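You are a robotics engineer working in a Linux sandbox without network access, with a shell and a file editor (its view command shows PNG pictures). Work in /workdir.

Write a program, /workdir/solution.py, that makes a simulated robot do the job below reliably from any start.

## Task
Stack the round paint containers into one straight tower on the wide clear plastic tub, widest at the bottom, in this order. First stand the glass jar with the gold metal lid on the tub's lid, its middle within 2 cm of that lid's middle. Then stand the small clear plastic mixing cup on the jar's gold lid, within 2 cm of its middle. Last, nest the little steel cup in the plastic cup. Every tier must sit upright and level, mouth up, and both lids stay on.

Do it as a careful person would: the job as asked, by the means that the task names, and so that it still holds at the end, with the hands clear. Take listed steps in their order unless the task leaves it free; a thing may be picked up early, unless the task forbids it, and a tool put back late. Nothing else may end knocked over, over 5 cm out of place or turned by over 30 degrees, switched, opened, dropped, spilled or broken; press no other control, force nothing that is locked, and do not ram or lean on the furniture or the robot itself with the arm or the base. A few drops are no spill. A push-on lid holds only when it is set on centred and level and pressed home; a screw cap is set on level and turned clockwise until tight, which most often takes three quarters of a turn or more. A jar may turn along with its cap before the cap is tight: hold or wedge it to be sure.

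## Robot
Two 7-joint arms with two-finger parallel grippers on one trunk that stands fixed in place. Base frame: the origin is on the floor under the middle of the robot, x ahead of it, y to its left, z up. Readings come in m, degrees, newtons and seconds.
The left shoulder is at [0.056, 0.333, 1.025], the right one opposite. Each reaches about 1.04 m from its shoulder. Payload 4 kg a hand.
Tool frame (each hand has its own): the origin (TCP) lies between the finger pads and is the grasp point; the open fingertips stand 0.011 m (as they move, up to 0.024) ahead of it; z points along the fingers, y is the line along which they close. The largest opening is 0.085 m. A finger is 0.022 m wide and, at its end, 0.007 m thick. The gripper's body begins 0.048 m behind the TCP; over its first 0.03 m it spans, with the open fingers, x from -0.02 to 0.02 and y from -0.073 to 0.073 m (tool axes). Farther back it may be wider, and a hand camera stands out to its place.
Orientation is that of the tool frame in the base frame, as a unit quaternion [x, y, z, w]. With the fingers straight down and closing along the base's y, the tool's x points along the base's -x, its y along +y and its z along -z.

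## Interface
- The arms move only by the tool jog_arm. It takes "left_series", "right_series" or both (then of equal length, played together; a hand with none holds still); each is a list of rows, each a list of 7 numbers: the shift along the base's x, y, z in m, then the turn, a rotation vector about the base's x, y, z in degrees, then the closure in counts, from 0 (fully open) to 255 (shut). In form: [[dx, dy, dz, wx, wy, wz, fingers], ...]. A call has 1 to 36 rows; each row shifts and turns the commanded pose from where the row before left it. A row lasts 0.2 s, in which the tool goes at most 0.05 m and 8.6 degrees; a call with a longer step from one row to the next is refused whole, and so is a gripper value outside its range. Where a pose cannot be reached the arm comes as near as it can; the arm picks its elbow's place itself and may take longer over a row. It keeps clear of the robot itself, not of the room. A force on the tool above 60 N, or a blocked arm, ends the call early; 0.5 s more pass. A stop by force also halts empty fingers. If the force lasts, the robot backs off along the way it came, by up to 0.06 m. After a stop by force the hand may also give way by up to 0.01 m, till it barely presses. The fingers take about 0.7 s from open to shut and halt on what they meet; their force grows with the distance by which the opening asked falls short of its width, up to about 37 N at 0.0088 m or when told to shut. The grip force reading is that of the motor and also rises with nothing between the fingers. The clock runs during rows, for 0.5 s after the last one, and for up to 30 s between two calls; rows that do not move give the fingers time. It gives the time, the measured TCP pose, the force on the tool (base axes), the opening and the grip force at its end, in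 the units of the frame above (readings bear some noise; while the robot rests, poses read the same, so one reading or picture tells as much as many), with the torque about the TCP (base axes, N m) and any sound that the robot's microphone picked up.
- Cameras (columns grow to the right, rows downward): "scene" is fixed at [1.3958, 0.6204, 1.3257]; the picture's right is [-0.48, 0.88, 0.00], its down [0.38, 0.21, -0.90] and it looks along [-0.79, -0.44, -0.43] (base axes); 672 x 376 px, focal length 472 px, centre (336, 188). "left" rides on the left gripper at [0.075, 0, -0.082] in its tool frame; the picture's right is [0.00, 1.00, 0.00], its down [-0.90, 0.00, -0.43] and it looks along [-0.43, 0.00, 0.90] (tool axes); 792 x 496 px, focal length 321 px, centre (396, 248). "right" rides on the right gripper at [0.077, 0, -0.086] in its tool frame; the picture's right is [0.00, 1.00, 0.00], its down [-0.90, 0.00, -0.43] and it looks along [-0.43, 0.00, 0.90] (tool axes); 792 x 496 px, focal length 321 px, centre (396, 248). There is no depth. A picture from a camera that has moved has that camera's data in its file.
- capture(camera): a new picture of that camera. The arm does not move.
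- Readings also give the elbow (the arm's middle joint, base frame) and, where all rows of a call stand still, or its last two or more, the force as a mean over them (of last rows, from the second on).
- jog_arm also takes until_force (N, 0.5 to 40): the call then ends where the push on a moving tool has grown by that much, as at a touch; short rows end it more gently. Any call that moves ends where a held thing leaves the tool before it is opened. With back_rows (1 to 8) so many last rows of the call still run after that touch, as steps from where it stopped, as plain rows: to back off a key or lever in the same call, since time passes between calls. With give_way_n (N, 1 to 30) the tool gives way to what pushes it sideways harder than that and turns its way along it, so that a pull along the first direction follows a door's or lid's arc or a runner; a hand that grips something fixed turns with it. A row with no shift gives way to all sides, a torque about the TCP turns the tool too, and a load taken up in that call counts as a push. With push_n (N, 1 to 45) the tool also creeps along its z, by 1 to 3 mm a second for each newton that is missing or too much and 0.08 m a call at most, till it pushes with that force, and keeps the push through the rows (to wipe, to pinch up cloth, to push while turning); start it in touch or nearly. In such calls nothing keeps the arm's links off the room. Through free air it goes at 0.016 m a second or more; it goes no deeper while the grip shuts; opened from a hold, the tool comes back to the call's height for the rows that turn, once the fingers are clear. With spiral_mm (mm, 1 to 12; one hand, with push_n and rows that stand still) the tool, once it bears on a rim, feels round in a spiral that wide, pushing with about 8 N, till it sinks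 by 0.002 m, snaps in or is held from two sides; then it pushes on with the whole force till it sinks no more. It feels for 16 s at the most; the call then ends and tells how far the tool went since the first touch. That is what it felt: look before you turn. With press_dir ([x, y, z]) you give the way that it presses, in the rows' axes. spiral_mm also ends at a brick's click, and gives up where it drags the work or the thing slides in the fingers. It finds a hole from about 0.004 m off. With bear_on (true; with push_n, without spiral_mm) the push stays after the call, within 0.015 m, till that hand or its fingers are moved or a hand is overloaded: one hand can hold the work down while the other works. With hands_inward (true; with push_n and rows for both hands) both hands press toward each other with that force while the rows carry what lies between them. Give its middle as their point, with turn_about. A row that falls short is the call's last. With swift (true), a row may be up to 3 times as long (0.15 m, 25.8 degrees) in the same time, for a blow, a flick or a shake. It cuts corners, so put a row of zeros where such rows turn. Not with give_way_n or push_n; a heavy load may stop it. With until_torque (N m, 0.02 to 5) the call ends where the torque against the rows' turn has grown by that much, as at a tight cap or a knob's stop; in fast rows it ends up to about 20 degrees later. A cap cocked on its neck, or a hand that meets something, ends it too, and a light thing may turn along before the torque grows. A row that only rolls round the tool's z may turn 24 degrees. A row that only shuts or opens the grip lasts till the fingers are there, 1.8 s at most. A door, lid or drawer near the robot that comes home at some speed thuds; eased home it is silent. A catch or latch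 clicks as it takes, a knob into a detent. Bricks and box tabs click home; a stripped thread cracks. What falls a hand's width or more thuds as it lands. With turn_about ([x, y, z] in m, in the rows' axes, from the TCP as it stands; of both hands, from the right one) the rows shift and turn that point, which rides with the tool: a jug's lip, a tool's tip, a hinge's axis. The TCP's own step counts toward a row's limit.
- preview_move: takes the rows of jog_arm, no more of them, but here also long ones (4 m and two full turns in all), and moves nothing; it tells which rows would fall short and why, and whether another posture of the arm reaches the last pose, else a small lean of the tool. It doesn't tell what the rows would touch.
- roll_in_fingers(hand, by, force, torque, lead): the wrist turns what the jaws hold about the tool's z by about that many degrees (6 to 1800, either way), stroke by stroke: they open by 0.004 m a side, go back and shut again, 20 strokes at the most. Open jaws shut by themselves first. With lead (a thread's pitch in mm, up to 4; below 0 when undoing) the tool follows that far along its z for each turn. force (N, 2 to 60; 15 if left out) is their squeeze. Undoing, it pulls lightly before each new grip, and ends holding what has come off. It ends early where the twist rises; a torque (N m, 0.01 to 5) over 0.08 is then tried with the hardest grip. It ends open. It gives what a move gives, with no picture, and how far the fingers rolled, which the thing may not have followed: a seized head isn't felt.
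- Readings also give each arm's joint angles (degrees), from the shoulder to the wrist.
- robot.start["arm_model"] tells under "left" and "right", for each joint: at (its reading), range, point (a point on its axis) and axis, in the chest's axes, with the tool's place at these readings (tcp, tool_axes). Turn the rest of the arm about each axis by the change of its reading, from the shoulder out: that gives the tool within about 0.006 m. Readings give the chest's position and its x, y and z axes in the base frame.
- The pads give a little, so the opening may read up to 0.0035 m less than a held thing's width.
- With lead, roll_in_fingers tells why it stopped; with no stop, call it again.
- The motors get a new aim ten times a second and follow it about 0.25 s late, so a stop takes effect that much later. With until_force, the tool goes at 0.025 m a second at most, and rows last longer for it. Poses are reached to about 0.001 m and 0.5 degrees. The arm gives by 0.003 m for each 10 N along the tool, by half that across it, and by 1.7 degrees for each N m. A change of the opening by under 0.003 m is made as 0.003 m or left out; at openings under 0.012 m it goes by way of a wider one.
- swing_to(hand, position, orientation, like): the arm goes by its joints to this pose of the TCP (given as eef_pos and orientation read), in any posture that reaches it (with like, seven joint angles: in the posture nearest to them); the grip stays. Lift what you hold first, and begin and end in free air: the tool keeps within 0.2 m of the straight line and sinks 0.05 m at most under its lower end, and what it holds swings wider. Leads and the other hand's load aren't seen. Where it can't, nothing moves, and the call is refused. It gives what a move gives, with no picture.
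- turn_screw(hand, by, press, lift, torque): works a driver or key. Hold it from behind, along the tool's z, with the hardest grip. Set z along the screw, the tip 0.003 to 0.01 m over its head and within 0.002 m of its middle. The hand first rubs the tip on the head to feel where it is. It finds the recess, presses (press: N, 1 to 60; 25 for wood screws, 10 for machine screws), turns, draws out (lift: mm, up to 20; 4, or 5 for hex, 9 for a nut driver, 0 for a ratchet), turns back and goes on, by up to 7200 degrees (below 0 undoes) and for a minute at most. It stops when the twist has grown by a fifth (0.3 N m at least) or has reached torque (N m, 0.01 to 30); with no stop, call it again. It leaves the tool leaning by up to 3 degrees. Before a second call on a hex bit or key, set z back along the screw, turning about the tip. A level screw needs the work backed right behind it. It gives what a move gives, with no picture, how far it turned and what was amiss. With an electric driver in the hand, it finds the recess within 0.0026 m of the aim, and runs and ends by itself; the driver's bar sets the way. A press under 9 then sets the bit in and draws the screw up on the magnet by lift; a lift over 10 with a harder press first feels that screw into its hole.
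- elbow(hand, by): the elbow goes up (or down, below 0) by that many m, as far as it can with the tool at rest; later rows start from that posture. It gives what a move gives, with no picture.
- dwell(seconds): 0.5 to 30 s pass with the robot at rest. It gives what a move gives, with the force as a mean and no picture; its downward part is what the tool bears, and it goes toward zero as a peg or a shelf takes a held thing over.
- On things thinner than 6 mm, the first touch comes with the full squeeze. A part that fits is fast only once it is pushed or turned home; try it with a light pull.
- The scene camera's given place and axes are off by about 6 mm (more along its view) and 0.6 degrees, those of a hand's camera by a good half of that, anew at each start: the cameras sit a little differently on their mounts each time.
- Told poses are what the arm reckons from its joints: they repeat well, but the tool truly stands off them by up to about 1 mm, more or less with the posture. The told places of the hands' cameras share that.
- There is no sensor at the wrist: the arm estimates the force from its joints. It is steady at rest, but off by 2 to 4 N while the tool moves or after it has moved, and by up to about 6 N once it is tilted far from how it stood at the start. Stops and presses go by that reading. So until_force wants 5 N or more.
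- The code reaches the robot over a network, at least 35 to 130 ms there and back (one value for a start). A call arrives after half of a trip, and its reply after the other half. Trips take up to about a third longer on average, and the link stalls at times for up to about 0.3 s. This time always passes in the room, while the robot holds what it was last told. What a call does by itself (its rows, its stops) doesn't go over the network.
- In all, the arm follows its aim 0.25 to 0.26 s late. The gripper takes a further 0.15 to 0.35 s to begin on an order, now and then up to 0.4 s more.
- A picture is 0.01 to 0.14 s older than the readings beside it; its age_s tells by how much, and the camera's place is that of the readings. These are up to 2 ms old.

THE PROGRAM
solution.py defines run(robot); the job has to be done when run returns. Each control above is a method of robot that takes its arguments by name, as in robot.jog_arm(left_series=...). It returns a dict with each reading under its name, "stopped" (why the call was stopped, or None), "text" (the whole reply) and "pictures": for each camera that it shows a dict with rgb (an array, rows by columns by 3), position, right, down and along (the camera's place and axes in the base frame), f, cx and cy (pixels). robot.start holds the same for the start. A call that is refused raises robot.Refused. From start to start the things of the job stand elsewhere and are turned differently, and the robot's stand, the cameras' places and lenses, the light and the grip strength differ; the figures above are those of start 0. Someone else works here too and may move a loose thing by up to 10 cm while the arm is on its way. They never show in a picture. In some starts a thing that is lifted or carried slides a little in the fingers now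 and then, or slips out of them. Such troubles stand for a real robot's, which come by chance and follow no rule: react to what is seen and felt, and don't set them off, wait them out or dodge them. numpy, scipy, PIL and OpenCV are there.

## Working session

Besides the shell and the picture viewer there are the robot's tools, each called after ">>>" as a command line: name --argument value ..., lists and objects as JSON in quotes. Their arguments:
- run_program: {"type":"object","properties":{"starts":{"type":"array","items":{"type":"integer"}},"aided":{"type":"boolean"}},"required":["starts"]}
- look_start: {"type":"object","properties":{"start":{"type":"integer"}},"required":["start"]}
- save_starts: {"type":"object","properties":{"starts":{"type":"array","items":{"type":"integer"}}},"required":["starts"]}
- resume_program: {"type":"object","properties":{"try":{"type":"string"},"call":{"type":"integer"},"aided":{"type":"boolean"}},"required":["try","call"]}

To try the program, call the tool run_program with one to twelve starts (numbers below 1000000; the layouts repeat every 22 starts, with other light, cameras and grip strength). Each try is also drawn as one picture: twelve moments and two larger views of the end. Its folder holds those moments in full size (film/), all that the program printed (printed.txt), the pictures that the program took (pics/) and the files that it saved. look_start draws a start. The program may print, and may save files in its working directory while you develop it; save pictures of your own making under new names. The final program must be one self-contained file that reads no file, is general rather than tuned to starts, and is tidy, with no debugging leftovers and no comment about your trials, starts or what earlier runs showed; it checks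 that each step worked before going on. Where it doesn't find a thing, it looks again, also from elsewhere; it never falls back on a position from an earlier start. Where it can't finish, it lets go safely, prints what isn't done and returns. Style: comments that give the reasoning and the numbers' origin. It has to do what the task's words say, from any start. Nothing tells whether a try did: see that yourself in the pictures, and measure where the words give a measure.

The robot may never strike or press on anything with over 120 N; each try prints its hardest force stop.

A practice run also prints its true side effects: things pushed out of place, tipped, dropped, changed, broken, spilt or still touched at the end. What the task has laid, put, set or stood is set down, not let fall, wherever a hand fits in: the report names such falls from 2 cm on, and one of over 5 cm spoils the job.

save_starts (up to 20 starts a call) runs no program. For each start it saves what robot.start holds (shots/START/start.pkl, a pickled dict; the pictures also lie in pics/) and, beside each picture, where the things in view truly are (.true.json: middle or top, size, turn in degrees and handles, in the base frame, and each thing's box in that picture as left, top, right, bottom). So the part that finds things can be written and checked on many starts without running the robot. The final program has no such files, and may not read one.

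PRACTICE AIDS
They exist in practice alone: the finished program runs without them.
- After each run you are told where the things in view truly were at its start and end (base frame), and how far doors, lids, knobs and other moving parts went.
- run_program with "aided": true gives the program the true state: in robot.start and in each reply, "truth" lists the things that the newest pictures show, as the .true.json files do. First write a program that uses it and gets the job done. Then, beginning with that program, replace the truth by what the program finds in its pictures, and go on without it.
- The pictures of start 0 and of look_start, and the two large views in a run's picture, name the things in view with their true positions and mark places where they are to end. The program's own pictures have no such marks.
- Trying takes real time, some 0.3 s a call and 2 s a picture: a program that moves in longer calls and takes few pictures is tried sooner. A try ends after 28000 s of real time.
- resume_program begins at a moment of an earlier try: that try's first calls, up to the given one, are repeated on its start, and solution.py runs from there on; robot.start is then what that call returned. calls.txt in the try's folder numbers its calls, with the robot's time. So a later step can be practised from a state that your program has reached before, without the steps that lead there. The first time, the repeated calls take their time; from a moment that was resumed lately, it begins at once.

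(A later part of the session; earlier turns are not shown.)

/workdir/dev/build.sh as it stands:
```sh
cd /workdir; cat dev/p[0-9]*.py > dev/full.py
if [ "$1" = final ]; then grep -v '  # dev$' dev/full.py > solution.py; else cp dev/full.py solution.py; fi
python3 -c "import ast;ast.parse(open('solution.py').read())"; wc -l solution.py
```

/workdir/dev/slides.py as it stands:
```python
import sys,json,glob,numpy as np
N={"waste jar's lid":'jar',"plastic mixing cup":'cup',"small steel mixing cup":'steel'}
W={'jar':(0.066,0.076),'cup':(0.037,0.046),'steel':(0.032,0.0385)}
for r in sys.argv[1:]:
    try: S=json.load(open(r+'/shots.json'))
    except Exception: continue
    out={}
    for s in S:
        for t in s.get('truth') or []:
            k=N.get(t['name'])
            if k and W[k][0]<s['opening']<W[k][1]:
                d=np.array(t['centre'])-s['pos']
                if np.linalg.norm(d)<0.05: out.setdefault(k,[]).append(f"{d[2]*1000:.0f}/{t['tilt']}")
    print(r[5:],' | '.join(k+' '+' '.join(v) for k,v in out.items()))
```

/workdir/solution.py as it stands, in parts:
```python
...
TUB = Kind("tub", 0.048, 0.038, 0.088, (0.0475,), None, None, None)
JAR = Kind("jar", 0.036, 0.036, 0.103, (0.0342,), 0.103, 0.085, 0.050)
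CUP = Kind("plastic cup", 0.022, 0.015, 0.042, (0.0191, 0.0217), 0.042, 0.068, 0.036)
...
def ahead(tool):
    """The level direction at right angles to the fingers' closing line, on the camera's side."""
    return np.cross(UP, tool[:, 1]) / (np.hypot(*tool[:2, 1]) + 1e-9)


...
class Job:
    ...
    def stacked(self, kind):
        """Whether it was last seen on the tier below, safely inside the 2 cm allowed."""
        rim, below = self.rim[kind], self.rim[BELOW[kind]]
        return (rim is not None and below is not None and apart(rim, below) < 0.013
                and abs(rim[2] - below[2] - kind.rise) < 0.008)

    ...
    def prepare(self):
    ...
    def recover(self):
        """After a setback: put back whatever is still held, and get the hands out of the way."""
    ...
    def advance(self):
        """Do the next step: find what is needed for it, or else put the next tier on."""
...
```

```bash
cd /workdir && python3 dev/slides.py runs/033* runs/029* runs/030* | cut -c1-170; for r in 234 237 235 240 227; do echo $r $(grep -E "open 0.07[01]" runs/033_start$r/log.txt | head -2 | sed 's/.*gf \([0-9.]*\).*/\1/') $(grep -E "open 0.03[3-7]" runs/033_start$r/log.txt | head -2 | sed 's/.*open \([0-9.]*\) gf \([0-9.]*\).*/\1:\2/'); done; grep -B9 SETBACK runs/033_start227/log.txt | cut -c1-200; grep -B9 SETBACK runs/033_start237/log.txt | cut -c1-200;  grep PLANF runs/033_start237/log.txt
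```

```text
033_start227 jar -11/0 -4/1 22/0 18/2 18/2 | cup -20/0 -20/0 -21/0 | steel -23/1 -23/1 -23/1 -23/1
033_start234 jar 24/0 24/0 24/0 | cup -20/1 -20/1 -20/1 | steel -23/1 -23/4 -23/4 -23/4
033_start235 jar 24/0 24/0 24/0 | cup -21/0 -20/4 -20/4 | steel -23/0 -23/1 -23/1 -23/1
033_start237 jar 24/0 23/0
033_start240 jar 23/0 23/0 23/0 | cup -20/0 -19/5 -19/5 | steel -23/0 -23/0 -23/0 -23/0
029_start132 jar 24/0 24/0 24/0 | cup -20/0 -21/1 -21/1 | steel -21/0 -20/0 -20/0 -20/0
029_start133 jar 25/0 26/0 26/0 | cup -16/0 -17/0 -17/0 -18/0 -18/1 -18/1 | steel -24/0 -24/0 -24/0 -23/0
029_start134 jar 25/0 25/0 24/0 | cup -20/0 -20/0 -20/0 | steel -23/0 -23/2 -23/2 -23/2
029_start135 jar 25/0 24/0 24/0 | cup -21/0 -21/0 -21/0 | steel -23/0 -24/3 -24/3 -23/3
029_start136 jar 25/0 24/0 24/0 | cup -22/1 -22/1 -22/1 | steel -23/1 -22/1 -22/1 -22/1
029_start137 jar 24/0 24/0 24/0 | cup -21/0 -21/0 -21/0 | steel -23/0 -23/0 -23/0 -24/0
029_start138 jar 25/0 24/0 25/0 | cup -20/0 -20/1 -20/1 | steel -23/0 -23/9 -23/9 -22/9
029_start139 jar 21/0 22/1 22/1 23/1 | cup -21/0 -21/0 -21/0 | steel -23/1 -23/5 -23/5 -22/5
029_start140 jar 25/0 25/0 24/0 | cup -21/1 -21/1 -20/1 | steel -23/0 -23/0 -23/0 -23/0
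029_start141 jar 25/0 25/0 25/0 | cup -20/0 -20/0 -20/0 | steel -24/0 -23/1 -23/1 -23/1
029_start142 jar 24/0 24/0 24/0 | cup -19/0 -19/0 -19/0 | steel -20/0 -19/7 -19/7 -19/7
030_start133 jar 24/0 24/0 24/0 | cup -20/0 -20/0 -20/0 | steel -23/0 -23/0 -23/0 -23/0
030_start143 jar 24/0 24/0 24/0 | cup -21/0 -19/7 -19/7 | steel -23/0 -23/1 -23/1 -23/0
030_start144 jar 26/0 27/0 27/0 | cup -21/0 -20/0 -20/0 | steel -24/0 -24/1 -24/1 -24/0
030_start145 jar 20/0 21/0 20/0 | cup -20/0 -22/0 -22/0 | steel -23/0 -23/1 -23/1 -23/0
030_start146 jar 24/0 24/0 24/0 | cup -21/0 -20/0 -20/0 | steel -22/0 -21/0 -21/0 -22/0
030_start147 jar 25/0 18/3 18/3 | cup -21/0 -20/0 -20/0 | steel -24/0 -24/1 -24/1 -24/0
030_start148 jar 21/0 20/0 23/0 22/0 23/0 | cup -20/0 -17/8 -17/8 | steel -22/0 -22/1 -22/1 -21/7
030_start149 jar 25/0 24/0 24/0 | cup -21/0 -21/1 -21/1 | steel -24/0 -23/0 -23/0 -24/0
030_start150 jar 24/0 23/0 23/0 | cup -21/0 -20/0 -20/0 | steel -23/0 -23/1 -23/1 -22/1
030_start151 jar 24/0 24/0 24/0 | cup -17/0 -16/0 -16/0 | steel -23/0 -22/0 -22/0 -23/0
030_start152 jar 24/0 23/0 23/0 | cup -21/0 -21/1 -21/1 | steel -23/0 -23/0 -23/0 -23/0
030_start153 jar 24/0 24/0 25/0 | cup -20/0 -20/0 -20/0 | steel -24/1 -24/1 -24/1 -23/1
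234 0.0363:17.5 0.0363:17.1
237 26.0 25.4
235 41.7 41.6 0.0364:27.3 0.0364:23.3
240 39.3 39.4 0.0365:18.7 0.0365:18.8
227 32.6 2.6 0.0364:19.1 0.0364:18.9
84.8 left [0.6794, -0.241, 0.9256] open 0.0852 gf 0.1 F [0.6, 0.7, -1.1] J [32, 58, -28, 52, 39, 35, -21] 
87.6 left [0.6789, -0.2413, 0.8765] open 0.0852 gf 0.2 F [-0.3, 0.6, -0.6] J [33, 60, -24, 56, 40, 29, -24] 
88.7 left [0.6788, -0.2397, 0.8757] open 0.0852 gf 0.0 F [0.0, 0.5, -0.4] J [32, 60, -24, 56, 40, 28, -24] 
  look 10 ('plastic', [0.776, 0.489, 0.821], 0) ('waste j', [0.679, -0.239, 0.897], 0) ('small s', [0.711, 0.328, 0.81], 0)
    rim jar 0.5004 [0.6779, -0.2397, 0.903] [-0.3, 0.1, 0.0]
90.3 left [0.679, -0.2395, 0.876] open 0.0712 gf 32.6 F [0.7, 1.0, 0.1] J [32, 60, -24, 56, 40, 28, -24] 
91.7 left [0.6789, -0.24, 0.9084] open 0.0708 gf 2.6 F [1.5, 2.2, 0.9] J [32, 58, -26, 54, 39, 32, -22] 
  look 11 ('plastic', [0.776, 0.489, 0.821], 0) ('waste j', [0.679, -0.239, 0.897], 0) ('small s', [0.711, 0.328, 0.81], 0)
    rim jar 0.4923 [0.6779, -0.2401, 0.9014] [-0.6, -0.3, -34.0]
SETBACK the jar slid in the fingers
--
    rim jar 0.475 [0.6782, -0.2387, 0.903] [0.2, 0.2, 0.0]
120.1 right [0.6779, -0.2391, 0.9243] open 0.0852 gf 0.0 F [-0.4, -0.5, 0.6] J [8, 29, 0, 106, 2, 4, -2] 
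123.0 right [0.678, -0.2389, 0.8759] open 0.0852 gf 0.1 F [-0.2, -0.5, -0.2] J [8, 35, 0, 108, 2, -3, -2] 
  look 14 ('plastic', [0.776, 0.489, 0.821], 0) ('waste j', [0.679, -0.24, 0.897], 0) ('small s', [0.711, 0.328, 0.81], 0)
    rim jar 0.4132 [0.6775, -0.239, 0.903] [-0.6, -0.3, 0.0]
124.8 right [0.678, -0.2393, 0.876] open 0.0703 gf 31.9 F [0.2, -0.8, 0.1] J [8, 35, 0, 108, 2, -3, -2] 
126.4 right [0.6783, -0.2395, 0.9045] open 0.0684 gf 32.8 F [-1.0, 0.4, 0.7] J [8, 32, 0, 107, 2, 1, -2] 
  look 15 ('plastic', [0.776, 0.489, 0.821], 0) ('waste j', [0.68, -0.239, 0.9], 1) ('small s', [0.711, 0.328, 0.81], 0)
    rim jar 0.5749 [0.6793, -0.2388, 0.9035] [0.7, 0.6, -28.0]
SETBACK the jar slid in the fingers
77.5 right [0.6528, -0.2523, 0.9231] open 0.0851 gf 0.1 F [-0.7, 1.1, -1.5] J [-2, 29, -9, 100, -6, 21, 18] 
80.5 right [0.6527, -0.252, 0.8726] open 0.0851 gf 0.1 F [-0.3, 1.3, -0.7] J [-2, 34, -9, 103, -6, 13, 19] 
  look 10 ('plastic', [0.557, 0.005, 0.821], 0) ('waste j', [0.653, -0.252, 0.897], 0) ('small s', [0.687, 0.155, 0.81], 0)
    rim jar 0.4684 [0.6526, -0.2526, 0.903] [-0.0, 0.0, 0.0]
82.2 right [0.6528, -0.2521, 0.8727] open 0.0708 gf 26.0 F [0.0, 1.4, -1.0] J [-2, 34, -9, 103, -6, 13, 19] 
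83.6 right [0.6535, -0.2529, 0.903] open 0.0708 gf 25.4 F [-0.1, 1.4, -3.4] J [-2, 31, -9, 101, -6, 18, 19] 
  look 11 ('plastic', [0.557, 0.005, 0.821], 0) ('waste j', [0.653, -0.253, 0.927], 0) ('small s', [0.687, 0.155, 0.81], 0)
    rim jar 0.4174 [0.653, -0.2534, 0.9313] [-0.2, -0.4, -2.0]
86.3 right [0.6525, -0.2528, 1.0067] open 0.0501 gf 0.1 F [0.3, 2.6, -1.6] J [-2, 23, -8, 92, -5, 35, 16] stopped in row 6 (right hand): the held thing left the tool; the commanded pose is now the mea
SETBACK the right arm's move ended early (stopped in row 6 (right hand): the held thing left the tool; the commanded pose is now the measured one)
--
192.1 right [0.6845, -0.525, 0.9242] open 0.0851 gf 0.0 F [1.3, 1.4, -0.5] J [-29, 35, -18, 95, 33, 18, -27] 
194.9 right [0.6851, -0.525, 0.874] open 0.0851 gf 0.0 F [0.2, 1.3, -1.3] J [-24, 39, -10, 97, 35, 10, -31] 
  look 23 ('plastic', [0.557, 0.005, 0.821], 0) ('waste j', [0.685, -0.525, 0.897], 0) ('small s', [0.687, 0.155, 0.81], 0)
    rim jar 0.5251 [0.6848, -0.5247, 0.903] [-0.3, -0.1, 0.0]
196.4 right [0.6852, -0.525, 0.8745] open 0.0711 gf 26.4 F [0.6, 1.7, -0.8] J [-24, 38, -10, 97, 34, 10, -31] 
197.8 right [0.6847, -0.5249, 0.904] open 0.0711 gf 26.2 F [0.3, -0.1, -3.1] J [-27, 36, -15, 96, 33, 14, -28] 
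  look 24 ('plastic', [0.557, 0.005, 0.821], 0) ('waste j', [0.685, -0.525, 0.927], 0) ('small s', [0.687, 0.155, 0.81], 0)
    rim jar 0.4647 [0.6841, -0.5249, 0.9325] [-0.4, 0.0, 0.0]
200.4 right [0.6846, -0.5253, 1.007] open 0.0504 gf 0.1 F [0.6, 0.9, -1.9] J [-35, 30, -27, 87, 27, 31, -21] stopped in row 6 (right hand): the held thing left the tool; the commanded pose is now the 
SETBACK the right arm's move ended early (stopped in row 6 (right hand): the held thing left the tool; the commanded pose is now the measured one)
PLANF 3.5413 right 80 2.9123 [-0.0483, 0.2389, -0.9698] [0.7655, -0.3308, 0.836] 326.0 -> [0.684, -0.524, 0.903] None 0.0 [0.9422, -0.2866, -0.1736] 305
```

```bash
cd /workdir && cat > dev/x_jaronly.py <<'E'

# practice only: stop once the jar is stacked, or as soon as it has fallen, and report how it lies
def build(job):
    job.prepare()
    for _ in range(6):
        if job.stacked(JAR): return
        try:
            job.advance()
        except Setback as e:
            print(str(e)[:60], 'at', [a.pos.round(3).tolist() for a in job.arms if a.closure], 'yaw', [round(np.degrees(np.arctan2(*ahead(a.tool)[1::-1]))) for a in job.arms if a.closure])
            job.recover()
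            if job.rim[JAR] is None: return
Job.build = build
Job.remaining = lambda job: [] if job.stacked(JAR) else [JAR]
E
sh dev/build.sh; cat dev/x_jaronly.py >> solution.py; sed -i 's/0.103, 0.085, 0.050)/0.103, 0.085, 0.063)/' solution.py; grep -n "^JAR" solution.py
```

```text
1124 solution.py
30:JAR = Kind("jar", 0.036, 0.036, 0.103, (0.0342,), 0.103, 0.085, 0.063)
```

>>> run_program --starts '[121,148,224,227,237,139,47,54,26,38,234,240]' --aided true

```text
start 121: the program ran to its end; ended at 111 s after 47 calls; force stops 0; side effects: none; picture: runs/034_start121/film.png
truly, at the start (base frame, m): waste paint jar middle [0.688, -0.1, 0.85], turned 67.0 degrees; rinsing tub's lid middle [0.548, 0.001, 0.887], turned -25.0 degrees; plastic mixing cup middle [0.726, 0.109, 0.821], turned 169.0 degrees; waste jar's lid middle [0.688, -0.1, 0.897], turned 67.0 degrees; small steel mixing cup middle [0.725, 0.234, 0.81], turned -10.0 degrees; rinsing tub middle [0.548, 0.001, 0.843], turned -25.0 degrees
truly, at the end (base frame, m): waste paint jar middle [0.548, 0.0, 0.938], turned 81.0 degrees; rinsing tub's lid middle [0.548, 0.001, 0.887], turned -25.0 degrees; plastic mixing cup middle [0.726, 0.109, 0.821], turned 169.0 degrees; waste jar's lid middle [0.548, 0.0, 0.985], turned 81.0 degrees; small steel mixing cup middle [0.725, 0.234, 0.81], turned -10.0 degrees; sponge middle [0.8, -0.49, 0.816]
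[('plastic', 0), ('small s', 0)]

start 148: the program ran to its end; ended at 113 s after 47 calls; force stops 0; side effects: none; picture: runs/034_start148/film.png
truly, at the start (base frame, m): waste paint jar middle [0.804, -0.203, 0.85], turned 50.0 degrees; rinsing tub's lid middle [0.773, 0.103, 0.887], turned 165.0 degrees; plastic mixing cup middle [0.623, 0.314, 0.821], turned 128.0 degrees; waste jar's lid middle [0.804, -0.203, 0.897], turned 50.0 degrees; small steel mixing cup middle [0.873, 0.338, 0.81], turned -80.0 degrees
truly, at the end (base frame, m): waste paint jar middle [0.773, 0.102, 0.938], turned 72.0 degrees; rinsing tub's lid middle [0.773, 0.103, 0.887], turned 165.0 degrees; plastic mixing cup middle [0.623, 0.314, 0.821], turned 128.0 degrees; waste jar's lid middle [0.773, 0.102, 0.985], turned 72.0 degrees; small steel mixing cup middle [0.873, 0.338, 0.81], turned -80.0 degrees
[('plastic', 0), ('small s', 0)]

start 224: the program ran to its end; ended at 109 s after 47 calls; force stops 0; side effects: none; picture: runs/034_start224/film.png
truly, at the start (base frame, m): waste paint jar middle [0.72, -0.179, 0.85], turned -31.0 degrees; rinsing tub's lid middle [0.624, 0.088, 0.887], turned -43.0 degrees; plastic mixing cup middle [0.724, 0.225, 0.821], turned -152.0 degrees; waste jar's lid middle [0.72, -0.179, 0.897], turned -31.0 degrees; small steel mixing cup middle [0.94, 0.118, 0.81], turned 138.0 degrees; rinsing tub middle [0.624, 0.088, 0.843], turned -43.0 degrees
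truly, at the end (base frame, m): waste paint jar middle [0.625, 0.086, 0.938], turned -8.0 degrees; rinsing tub's lid middle [0.624, 0.088, 0.887], turned -43.0 degrees; plastic mixing cup middle [0.724, 0.225, 0.821], turned -152.0 degrees; waste jar's lid middle [0.625, 0.086, 0.985], turned -8.0 degrees; small steel mixing cup middle [0.94, 0.118, 0.81], turned 138.0 degrees
[('plastic', 0), ('small s', 0)]

start 227: the program ran to its end; ended at 119 s after 47 calls; force stops 0; side effects: none; picture: runs/034_start227/film.png
truly, at the start (base frame, m): waste paint jar middle [0.679, -0.239, 0.85], turned -37.0 degrees; rinsing tub's lid middle [0.708, 0.177, 0.887], turned 147.0 degrees; plastic mixing cup middle [0.776, 0.489, 0.821], turned 141.0 degrees; waste jar's lid middle [0.679, -0.239, 0.897], turned -37.0 degrees; small steel mixing cup middle [0.711, 0.328, 0.81], turned -131.0 degrees
truly, at the end (base frame, m): waste paint jar middle [0.707, 0.179, 0.938], turned -9.0 degrees; rinsing tub's lid middle [0.708, 0.177, 0.887], turned 148.0 degrees; plastic mixing cup middle [0.776, 0.489, 0.821], turned 141.0 degrees; waste jar's lid middle [0.707, 0.179, 0.985], turned -9.0 degrees; small steel mixing cup middle [0.711, 0.328, 0.81], turned -131.0 degrees
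[('plastic', 0), ('small s', 0)]

start 237: the program ran to its end; ended at 108 s after 47 calls; force stops 0; side effects: none; picture: runs/034_start237/film.png
truly, at the start (base frame, m): waste paint jar middle [0.653, -0.252, 0.85], turned -114.0 degrees; rinsing tub's lid middle [0.643, -0.101, 0.887], turned -106.0 degrees; plastic mixing cup middle [0.557, 0.005, 0.821], turned 145.0 degrees; waste jar's lid middle [0.653, -0.252, 0.897], turned -114.0 degrees; small steel mixing cup middle [0.687, 0.155, 0.81], turned 76.0 degrees; rinsing tub middle [0.643, -0.101, 0.843], turned -106.0 degrees
truly, at the end (base frame, m): waste paint jar middle [0.643, -0.102, 0.938], turned -111.0 degrees; rinsing tub's lid middle [0.643, -0.101, 0.887], turned -106.0 degrees; plastic mixing cup middle [0.557, 0.005, 0.821], turned 145.0 degrees; waste jar's lid middle [0.643, -0.102, 0.985], turned -111.0 degrees; small steel mixing cup middle [0.687, 0.155, 0.81], turned 76.0 degrees; sponge middle [0.8, -0.49, 0.816]
[('plastic', 0), ('small s', 0)]

start 139: the program ran to its end; ended at 120 s after 48 calls; force stops 0; side effects: none; picture: runs/034_start139/film.png
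truly, at the start (base frame, m): waste paint jar middle [0.679, -0.239, 0.85], turned -37.0 degrees; rinsing tub's lid middle [0.708, 0.177, 0.887], turned 148.0 degrees; plastic mixing cup middle [0.776, 0.489, 0.821], turned 142.0 degrees; waste jar's lid middle [0.679, -0.239, 0.897], turned -37.0 degrees; small steel mixing cup middle [0.711, 0.328, 0.81], turned -131.0 degrees
truly, at the end (base frame, m): waste paint jar middle [0.707, 0.18, 0.938], turned -8.0 degrees; rinsing tub's lid middle [0.708, 0.177, 0.887], turned 148.0 degrees; plastic mixing cup middle [0.776, 0.489, 0.821], turned 142.0 degrees; waste jar's lid middle [0.707, 0.18, 0.985], turned -8.0 degrees; small steel mixing cup middle [0.711, 0.328, 0.81], turned -131.0 degrees
[('plastic', 0), ('small s', 0)]

start 47: the program ran to its end; ended at 184 s after 94 calls; force stops 0; side effects: none; picture: runs/034_start47/film.png
truly, at the start (base frame, m): waste paint jar middle [0.81, -0.239, 0.85], turned -25.0 degrees; rinsing tub's lid middle [0.719, -0.002, 0.887], turned 81.0 degrees; plastic mixing cup middle [0.596, 0.101, 0.821], turned -33.0 degrees; waste jar's lid middle [0.81, -0.239, 0.897], turned -25.0 degrees; small steel mixing cup middle [0.676, -0.102, 0.81], turned 87.0 degrees; rinsing tub middle [0.719, -0.002, 0.843], turned 81.0 degrees
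truly, at the end (base frame, m): waste paint jar middle [0.72, 0.001, 0.938], turned -1.0 degrees; rinsing tub's lid middle [0.72, -0.002, 0.887], turned 81.0 degrees; plastic mixing cup middle [0.596, 0.101, 0.821], turned -33.0 degrees; waste jar's lid middle [0.72, 0.001, 0.985], turned -1.0 degrees; small steel mixing cup middle [0.676, -0.102, 0.81], turned 87.0 degrees
the jar slid in the fingers at [[0.809, -0.238, 0.903]] yaw [7]
the jar does not stand on the tub as it should at [] yaw []
[('plastic', 0), ('small s', 0)]

start 54: the program ran to its end; ended at 109 s after 48 calls; force stops 0; side effects: none; picture: runs/034_start54/film.png
truly, at the start (base frame, m): waste paint jar middle [0.703, -0.39, 0.85], turned -160.0 degrees; rinsing tub's lid middle [0.714, -0.006, 0.887], turned -20.0 degrees; plastic mixing cup middle [0.769, 0.289, 0.821], turned 176.0 degrees; waste jar's lid middle [0.703, -0.39, 0.897], turned -160.0 degrees; small steel mixing cup middle [0.942, -0.25, 0.81], turned -171.0 degrees
truly, at the end (base frame, m): waste paint jar middle [0.715, -0.006, 0.938], turned -128.0 degrees; rinsing tub's lid middle [0.714, -0.006, 0.887], turned -21.0 degrees; plastic mixing cup middle [0.769, 0.289, 0.821], turned 176.0 degrees; waste jar's lid middle [0.715, -0.006, 0.985], turned -128.0 degrees; small steel mixing cup middle [0.942, -0.25, 0.81], turned -171.0 degrees
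[('plastic', 0), ('small s', 0)]

start 26: the program ran to its end; ended at 100 s after 39 calls; force stops 0; side effects: waste jar tipped; picture: runs/034_start26/film.png
truly, at the start (base frame, m): waste paint jar middle [0.72, -0.179, 0.85], turned -31.0 degrees; rinsing tub's lid middle [0.624, 0.088, 0.887], turned -43.0 degrees; plastic mixing cup middle [0.724, 0.225, 0.821], turned -152.0 degrees; waste jar's lid middle [0.72, -0.179, 0.897], turned -31.0 degrees; small steel mixing cup middle [0.94, 0.118, 0.81], turned 138.0 degrees; rinsing tub middle [0.624, 0.088, 0.843], turned -43.0 degrees
truly, at the end (base frame, m): waste paint jar middle [0.753, -0.256, 0.836], turned 24.0 degrees; rinsing tub's lid middle [0.624, 0.088, 0.887], turned -43.0 degrees; plastic mixing cup middle [0.724, 0.225, 0.821], turned -152.0 degrees; waste jar's lid middle [0.773, -0.299, 0.836], turned 24.0 degrees; small steel mixing cup middle [0.94, 0.118, 0.81], turned 138.0 degrees
the right arm's move ended early (stopped in row 5 (right ha at [[0.719, -0.18, 0.994]] yaw [13]
not done: the jar is not on the tub
[('plastic', 0), ('small s', 0)]

start 38: the program ran to its end; ended at 118 s after 48 calls; force stops 0; side effects: none; picture: runs/034_start38/film.png
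truly, at the start (base frame, m): waste paint jar middle [0.804, -0.203, 0.85], turned 50.0 degrees; rinsing tub's lid middle [0.773, 0.103, 0.887], turned 165.0 degrees; plastic mixing cup middle [0.623, 0.314, 0.821], turned 128.0 degrees; waste jar's lid middle [0.804, -0.203, 0.897], turned 50.0 degrees; small steel mixing cup middle [0.873, 0.338, 0.81], turned -80.0 degrees
truly, at the end (base frame, m): waste paint jar middle [0.773, 0.102, 0.938], turned 78.0 degrees; rinsing tub's lid middle [0.773, 0.103, 0.887], turned 165.0 degrees; plastic mixing cup middle [0.623, 0.314, 0.821], turned 128.0 degrees; waste jar's lid middle [0.773, 0.102, 0.985], turned 78.0 degrees; small steel mixing cup middle [0.873, 0.338, 0.81], turned -80.0 degrees
[('plastic', 0), ('small s', 0)]

start 234: the program ran to its end; ended at 128 s after 63 calls; force stops 0; side effects: none; picture: runs/034_start234/film.png
truly, at the start (base frame, m): waste paint jar middle [0.733, -0.192, 0.85], turned 151.0 degrees; rinsing tub's lid middle [0.581, -0.094, 0.887], turned 40.0 degrees; plastic mixing cup middle [0.688, 0.191, 0.821], turned -128.0 degrees; waste jar's lid middle [0.733, -0.192, 0.897], turned 151.0 degrees; small steel mixing cup middle [0.895, -0.024, 0.81], turned 153.0 degrees; rinsing tub middle [0.581, -0.094, 0.843], turned 40.0 degrees
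truly, at the end (base frame, m): waste paint jar middle [0.728, -0.178, 0.85], turned 153.0 degrees; rinsing tub's lid middle [0.581, -0.094, 0.887], turned 40.0 degrees; plastic mixing cup middle [0.688, 0.191, 0.821], turned -128.0 degrees; waste jar's lid middle [0.728, -0.178, 0.897], turned 153.0 degrees; small steel mixing cup middle [0.895, -0.024, 0.81], turned 153.0 degrees
the jar slid in the fingers at [[0.733, -0.19, 0.905]] yaw [12]
the right arm's move ended early (stopped in row 5 (right ha at [[0.734, -0.19, 0.996]] yaw [12]
not done: the jar is not on the tub
[('plastic', 0), ('small s', 0)]

start 240: the program ran to its end; ended at 189 s after 98 calls; force stops 0; side effects: none; picture: runs/034_start240/film.png
truly, at the start (base frame, m): waste paint jar middle [0.56, -0.274, 0.85], turned -105.0 degrees; rinsing tub's lid middle [0.553, 0.048, 0.887], turned 96.0 degrees; plastic mixing cup middle [0.775, 0.172, 0.821], turned -155.0 degrees; waste jar's lid middle [0.56, -0.274, 0.897], turned -105.0 degrees; small steel mixing cup middle [0.817, 0.026, 0.81], turned 106.0 degrees; rinsing tub middle [0.553, 0.048, 0.843], turned 96.0 degrees
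truly, at the end (base frame, m): waste paint jar middle [0.554, 0.047, 0.938], turned -66.0 degrees; rinsing tub's lid middle [0.553, 0.048, 0.887], turned 96.0 degrees; plastic mixing cup middle [0.775, 0.172, 0.821], turned -155.0 degrees; waste jar's lid middle [0.554, 0.047, 0.985], turned -66.0 degrees; small steel mixing cup middle [0.817, 0.026, 0.81], turned 106.0 degrees; sponge middle [0.75, -0.39, 0.816]; wiping rag middle [0.793, -0.585, 0.812], its own corners [[0.718, -0.514, 0.803], [0.715, -0.523, 0.809], [0.705, -0.529, 0.814], [0.726, -0.513, 0.82]], 27% lying open
the jar slid in the fingers at [[0.559, -0.275, 0.905]] yaw [-50]
the jar does not stand on the tub as it should at [] yaw []
[('plastic', 0), ('small s', 0)]
```

```bash
cd /workdir; ls; ls runs | tail -30; wc -l dev/*.py; cat dev/build.sh
```

```text
dev
dev_bak
dev_bak2
pics
runs
shots
solution.py
start0
031_start229
031_start230
032_start231
032_start232
032_start233
032_start234
032_start235
032_start236
032_start237
032_start238
032_start239
032_start240
032_start241
033_start227
033_start234
033_start235
033_start237
033_start240
034_start121
034_start139
034_start148
034_start224
034_start227
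034_start234
034_start237
034_start240
034_start26
034_start38
034_start47
034_start54
   183 dev/aided1.py
   190 dev/aided2.py
   126 dev/base1.py
    18 dev/crops.py
    18 dev/crops2.py
    16 dev/data.py
     3 dev/ed.py
    26 dev/exp_t.py
  1083 dev/final_v1.py
  1099 dev/final_v2.py
  1124 dev/full.py
    12 dev/held.py
    55 dev/lying.py
    17 dev/m2.py
    15 dev/mont.py
    20 dev/off.py
   102 dev/p1_head.py
   398 dev/p2_vision.py
   151 dev/p3_motion.py
   473 dev/p4_job.py
    14 dev/slides.py
    21 dev/t_bare.py
    25 dev/t_edge.py
    12 dev/t_fallen.py
    30 dev/t_lying.py
    16 dev/t_pause.py
    19 dev/t_planf.py
   198 dev/vis.py
    14 dev/x_jaronly.py
    33 dev/x_topple.py
  5511 total
cd /workdir; cat dev/p[0-9]*.py > dev/full.py
if [ "$1" = final ]; then grep -v '  # dev$' dev/full.py > solution.py; else cp dev/full.py solution.py; fi
python3 -c "import ast;ast.parse(open('solution.py').read())"; wc -l solution.py
```

```bash
cd /workdir; cat dev/p1_head.py dev/p3_motion.py
```

```text
"""Stack the paint containers: tub, glass jar, plastic cup, and the steel cup nested in that.

All four are round, so each is found by its rim: a circle of known size at a known height.
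The hands work with their cameras on top and lean outward, which lengthens their reach and
lets the camera look nearly straight down on the grasp. Every move is followed by a look,
and the next step is chosen from what that look shows.
"""
import itertools
from collections import Counter, namedtuple

import cv2
import numpy as np
from scipy import ndimage
from scipy.optimize import least_squares
from scipy.spatial.transform import Rotation
import json, time  # dev
LOG = open('log.txt', 'w'); SHOTS = []; TRUTH = {}  # dev
def log(*a): print(*[np.round(x, 4).tolist() if isinstance(x, np.ndarray) else round(float(x), 4) if isinstance(x, float) else x for x in a], file=LOG, flush=True)  # dev

UP = np.array([0.0, 0.0, 1.0])
BENCH = 0.80                      # height of the bench top
AREA = (0.36, 1.20, -0.70, 0.70)  # x and y limits of the bench within the arms' reach

# The containers' measures in m, lids included. edges: radii of the circles that the rim shows
# from above. rise: how far its rim stands over that of the tier below. gape and squeeze: the
# openings for coming down round it and for holding it. The jar takes the whole squeeze; the thin
# plastic cup gets only some 12 N.
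Kind = namedtuple("Kind", "name radius foot height edges rise gape squeeze")
TUB = Kind("tub", 0.048, 0.038, 0.088, (0.0475,), None, None, None)
JAR = Kind("jar", 0.036, 0.036, 0.103, (0.0342,), 0.103, 0.085, 0.050)
CUP = Kind("plastic cup", 0.022, 0.015, 0.042, (0.0191, 0.0217), 0.042, 0.068, 0.036)
STEEL = Kind("steel cup", 0.0185, 0.010, 0.021, (0.0177,), 0.0, 0.060, 0.031)
POT = Kind("paint pot", 0.024, 0.021, 0.030, (0.0215,), None, None, None)  # only in the way
BELOW = {JAR: TUB, CUP: JAR, STEEL: CUP}  # in the order of stacking

# Limits on a rim's colour against its surroundings, as logarithms of ratios, which light and
# colour cast leave alone: (brightness, redness, blueness). Clear plastic greys the olive bench
# (bluer by 0.1 to 0.3), gold is yellower (-0.2 to -0.4), the steel cup mirrors the dim room
# (darker by 0.8), and the pot of the same size gives itself away by its paint (redder by 1.3).
COLOUR = {TUB: ((-0.5, 0.6), (-0.3, 0.3), (0.10, 1.0)),
          JAR: ((-1.2, 1.2), (-0.3, 0.5), (-1.2, -0.04)),
          CUP: ((-0.45, 0.3), (-0.3, 0.3), (0.02, 1.0)),
          STEEL: ((-2.5, -0.35), (-0.3, 0.6), (-0.5, 0.7)),
          POT: ((-1.6, 0.2), (0.7, 2.5), (-1.2, 0.8))}

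# Scores of a rim (see rim_scores): upright containers make 0.4 to 0.6, chance up to 0.3.
CLEAR_RIM, FAINT_RIM = 0.35, 0.25

# How a container lies: its rim's middle and, for the jar on its side, the heading of its lid.
Lie = namedtuple("Lie", "rim yaw", defaults=(None,))
# A grasp: the TCP, the tool's axes, and the fingers' lean from the container's axis.
Hold = namedtuple("Hold", "cost pos tool tilt")
# What a hand holds: its rim's middle in the tool frame, and the Lie and tool axes of its taking.
Load = namedtuple("Load", "arm kind rim source source_tool")


class Setback(Exception):
    """A step went wrong in a way that looking again and another try may mend."""


class Stuck(Exception):
    """The job cannot be finished."""


def apart(a, b):
    """Distance between two points as seen from above."""
    return np.hypot(a[0] - b[0], a[1] - b[1])


def heading(yaw):
    return np.array([np.cos(np.radians(yaw)), np.sin(np.radians(yaw)), 0.0])


def circle(count):
    return np.array([heading(a) for a in np.linspace(0, 360, count, endpoint=False)])


def tool_axes(yaw, tilt):
    """Tool axes (columns) with the fingers leaning by tilt from straight down toward yaw.

    The fingers close along a level line, so the lean does not tip what they hold.
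    """
    sin, cos = np.sin(np.radians(tilt)), np.cos(np.radians(tilt))
    x, z = cos * heading(yaw) + sin * UP, sin * heading(yaw) - cos * UP
    return np.column_stack([x, np.cross(z, x), z])


def turn_between(before, after):
    """The rotation vector, in degrees, that takes one set of tool axes to another."""
    return Rotation.from_matrix(after @ before.T).as_rotvec(degrees=True)


def ahead(tool):
    """The level direction at right angles to the fingers' closing line, on the camera's side."""
    return np.cross(UP, tool[:, 1]) / (np.hypot(*tool[:2, 1]) + 1e-9)


def tip_ahead(opening):
    """The fingers swing on 0.057 m links: the tips are 0.011 m ahead when open, 0.024 shut."""
    return np.sqrt(0.057 ** 2 - (opening / 2 - 0.005) ** 2) - 0.032


# ---------------------------------------------------------------------------------- moving

class Arm:
    """One arm: moves to poses in the base frame and takes pictures with its camera."""

    def __init__(self, robot, name):
        self.robot, self.name = robot, name
        self.side = 1 if name == "left" else -1
        self.shoulder = np.array([0.056, 0.333 * self.side, 1.025])
        # Far enough out for the upper arm to lean: upright, it lets joints 1 and 3 wind up.
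        self.rest = np.array([0.52, 0.52 * self.side, 1.16]), tool_axes(20 * self.side, 15)
        self.mount = np.zeros(6)
        self.closure = 0
        self.read(robot.start)
        self.aim = self.pos, self.tool  # the commanded pose, from which rows are counted

    def read(self, reply):
        self.pos = np.array(reply[self.name + "_eef_pos"])
        self.tool = Rotation.from_quat(reply[self.name + "_orientation"]).as_matrix()
        self.opening = reply[self.name + "_opening"]
        self.joints = np.array(reply[self.name + "_joint angles"])
        self.stopped = reply["stopped"]
        log(reply['clock'], self.name, self.pos, 'open', self.opening, 'gf', reply[self.name + '_grip_force'], 'F', reply[self.name + '_ft_force'], 'J', [int(j) for j in reply[self.name + '_joint angles']], self.stopped or '', *[l for l in reply['text'].split('\n') if not l.startswith(('left', 'right', 'chest', 'clock', 'stopped', 'truth'))][:3])  # dev

    def jog(self, rows, **options):
        self.read(self.robot.jog_arm(**{self.name + "_series": rows}, **options))

    def unfold(self):
        """Turn the camera to the top, in the posture with the elbow up and the joints mid-way."""
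        pos, tool = self.rest
        swing = dict(hand=self.name, position=pos.tolist(),
                     orientation=Rotation.from_matrix(tool).as_quat().tolist(),
                     like=[-20 * self.side, 15, 0, 75, 0, 75, 0])
        try:
            self.read(self.robot.swing_to(**swing))
        except self.robot.Refused:  # no way from here: go straight there first, to turn in place
            self.move(pos)
            self.read(self.robot.swing_to(**swing))
        self.aim = self.pos, self.tool

    def wound_up(self):
        """Whether the upper arm or the forearm has rolled far, which soon ends at a stop."""
        return max(abs(self.joints[2]), abs(self.joints[4])) > 80

    def can_follow(self, poses):
        """Whether straight moves reach these poses one after the other."""
        rows = [[*(end - start), *turn_between(before, after), self.closure]
                for (start, before), (end, after) in zip([self.aim] + poses, poses)]
        return "fall short" not in self.robot.preview_move(**{self.name + "_series": rows})["text"]

    def move(self, pos, tool=None, step=0.035, touch=None):
        """Go straight to a pose, by step per row. With touch (N), tell whether it met something."""
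        tool = self.aim[1] if tool is None else tool
        shift, turn = pos - self.aim[0], turn_between(self.aim[1], tool)
        count = int(max(np.linalg.norm(shift) / step, np.linalg.norm(turn) / 6)) + 1
        # Half rows at both ends soften the start and the stop for what is held.
        shares = np.array([0.5] + [1.0] * (count - 1) + [0.5]) / count
        rows = [[*(share * shift), *(share * turn), self.closure] for share in shares]
        for first in range(0, len(rows), 36):
            self.jog(rows[first:first + 36], **({"until_force": touch} if touch else {}))
            if self.stopped:
                break
        off, lag = np.linalg.norm(pos - self.pos), np.linalg.norm(turn_between(self.tool, tool))
        arrived = not self.stopped and off < 0.006 and lag < 3
        self.aim = (pos, tool) if arrived else (self.pos, self.tool)
        if arrived or (touch and self.stopped and "left the tool" not in self.stopped):
            return not arrived
        if not self.stopped and off < np.linalg.norm(shift) / 2:  # a long move may just lag
            return self.move(pos, tool, step, touch)
        raise Setback(f"the {self.name} arm's move ended early ({self.stopped or 'out of reach'})")

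    def settle(self, pos, within=0.0005):
        """Moves end up to a millimetre off; nudge the tool till the reading is right."""
        for _ in range(4):
            if np.linalg.norm(pos - self.pos) < within:
                break
            self.aim = self.pos, self.aim[1]
            self.move(pos)

    def open_to(self, opening):
        self.closure = int(round(255 * (1 - opening / 0.085)))
        self.jog([[0, 0, 0, 0, 0, 0, self.closure]] * 2)

    def look(self):
        reply = self.robot.capture(camera=self.name)  # dev
        SHOTS.append(dict(tag=getattr(self, 'tag', ''), cam=self.name, pos=self.pos.tolist(), rot=self.tool.tolist(), opening=self.opening, truth=reply.get('truth'), mount=self.mount.tolist())); json.dump(SHOTS, open('shots.json', 'w'))  # dev
        log('  look', len(SHOTS) - 1, *[(t['name'][:7], t['centre'], t['tilt']) for t in reply.get('truth') or [] if t['name'] in ("waste jar's lid", "plastic mixing cup", "small steel mixing cup")])  # dev
        return View(reply["pictures"][self.name], self.pos, self.tool, self.opening, self.mount)  # dev
        picture = self.robot.capture(camera=self.name)["pictures"][self.name]
        return View(picture, self.pos, self.tool, self.opening, self.mount)

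    # By the arm model, the wrist is 0.31 m behind the TCP, and the upper arm and forearm are
    # 0.421 and 0.314 m long: the wrist gets 0.735 m from the shoulder, and 0.25 m near it.
    def stretch(self, pos, tool):
        return np.linalg.norm(pos - 0.31 * tool[:, 2] - self.shoulder)

    def raised(self, pos, tool, z):
        """The point over pos at height z, drawn toward the shoulder if it is out of reach."""
        pos = np.array([pos[0], pos[1], z])
        inward = (self.shoulder - pos) * (1, 1, 0) / apart(self.shoulder, pos)
        while self.stretch(pos, tool) > 0.715 and apart(self.shoulder, pos) > 0.3:
            pos = pos + 0.005 * inward
        return pos

    def clearance(self, pos, tool, opening, columns):
        """The gap between each column (x, y, radius, top) and the hand and forearm, as balls."""
        balls = hand_balls(opening)
        wrist, span = pos - 0.31 * tool[:, 2], self.stretch(pos, tool)
        along = (wrist - self.shoulder) / span
        across = (UP - along[2] * along) / np.hypot(*along[:2])
        out = (0.421 ** 2 - 0.314 ** 2 + span ** 2) / (2 * span)
        elbow = self.shoulder + out * along + np.sqrt(max(0.421 ** 2 - out ** 2, 0)) * across
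        middles = np.vstack([pos + balls[:, :3] @ tool.T, np.linspace(wrist, elbow, 7)])[:, None]
        radii = np.r_[balls[:, 3], [0.055] * 7][:, None]
        beside = np.linalg.norm(middles[..., :2] - columns[:, :2], axis=2) - columns[:, 2]
        over = middles[..., 2] - columns[:, 3]
        return (np.hypot(np.maximum(beside, 0), np.maximum(over, 0)) - radii).min(0)


def hand_balls(opening):
    """Balls (x, y, z, radius) in the tool frame that together enclose the hand and the wrist."""
    balls = [(0, side * y, z, radius) for side in (1, -1) for y, z, radius in
             ((opening / 2 + 0.005, 0.01, 0.014), (0.055, -0.04, 0.024), (0.05, -0.08, 0.026))]
    balls += [(0.078, 0, -0.095, 0.025), (-0.04, 0, -0.098, 0.028)]  # camera, box opposite
    balls += [(0, 0, -back, 0.048) for back in (0.11, 0.16, 0.21, 0.26, 0.31)]
    return np.array(balls)


def rim_in_tool(kind, tilt):
    """Where the rim's middle should lie in the tool frame, with the fingers at tilt to its axis."""
    sin, cos = np.sin(np.radians(tilt)), np.cos(np.radians(tilt))
    mouth = np.array([sin, 0, -cos])
    if kind is JAR:
        # By the glass, as deep as the palm (0.048 m behind the TCP) lets the near edge come.
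        # Beyond 90 degrees that is the foot's edge, which only a jar on its side offers.
        deep = min((0.044 - kind.radius * abs(sin)) / abs(cos), 0.04)
        return (deep if cos > 0 else kind.height - deep) * mouth
    if kind is CUP:
        # Its rim at the upper part of the pads, with room to slide before it is lost.
        return np.array([0, 0, 0.007]) + 0.007 * mouth
    # The fingers do not fit into the plastic cup, so they take only the steel cup's top 13 mm.
    # With less than 6 mm of pad beyond the rim, it squirts off the pads' rounded corners.
    beyond = 0.013 / (sin + cos)
    return np.array([beyond - 0.011, 0, tip_ahead(2 * kind.radius) - beyond])


def fingers_under_tcp(tool, opening):
    """How far the fingertips' lowest corner hangs under the TCP."""
    return np.abs(tool[2]) @ (0.011, opening / 2 + 0.007, tip_ahead(opening))
```

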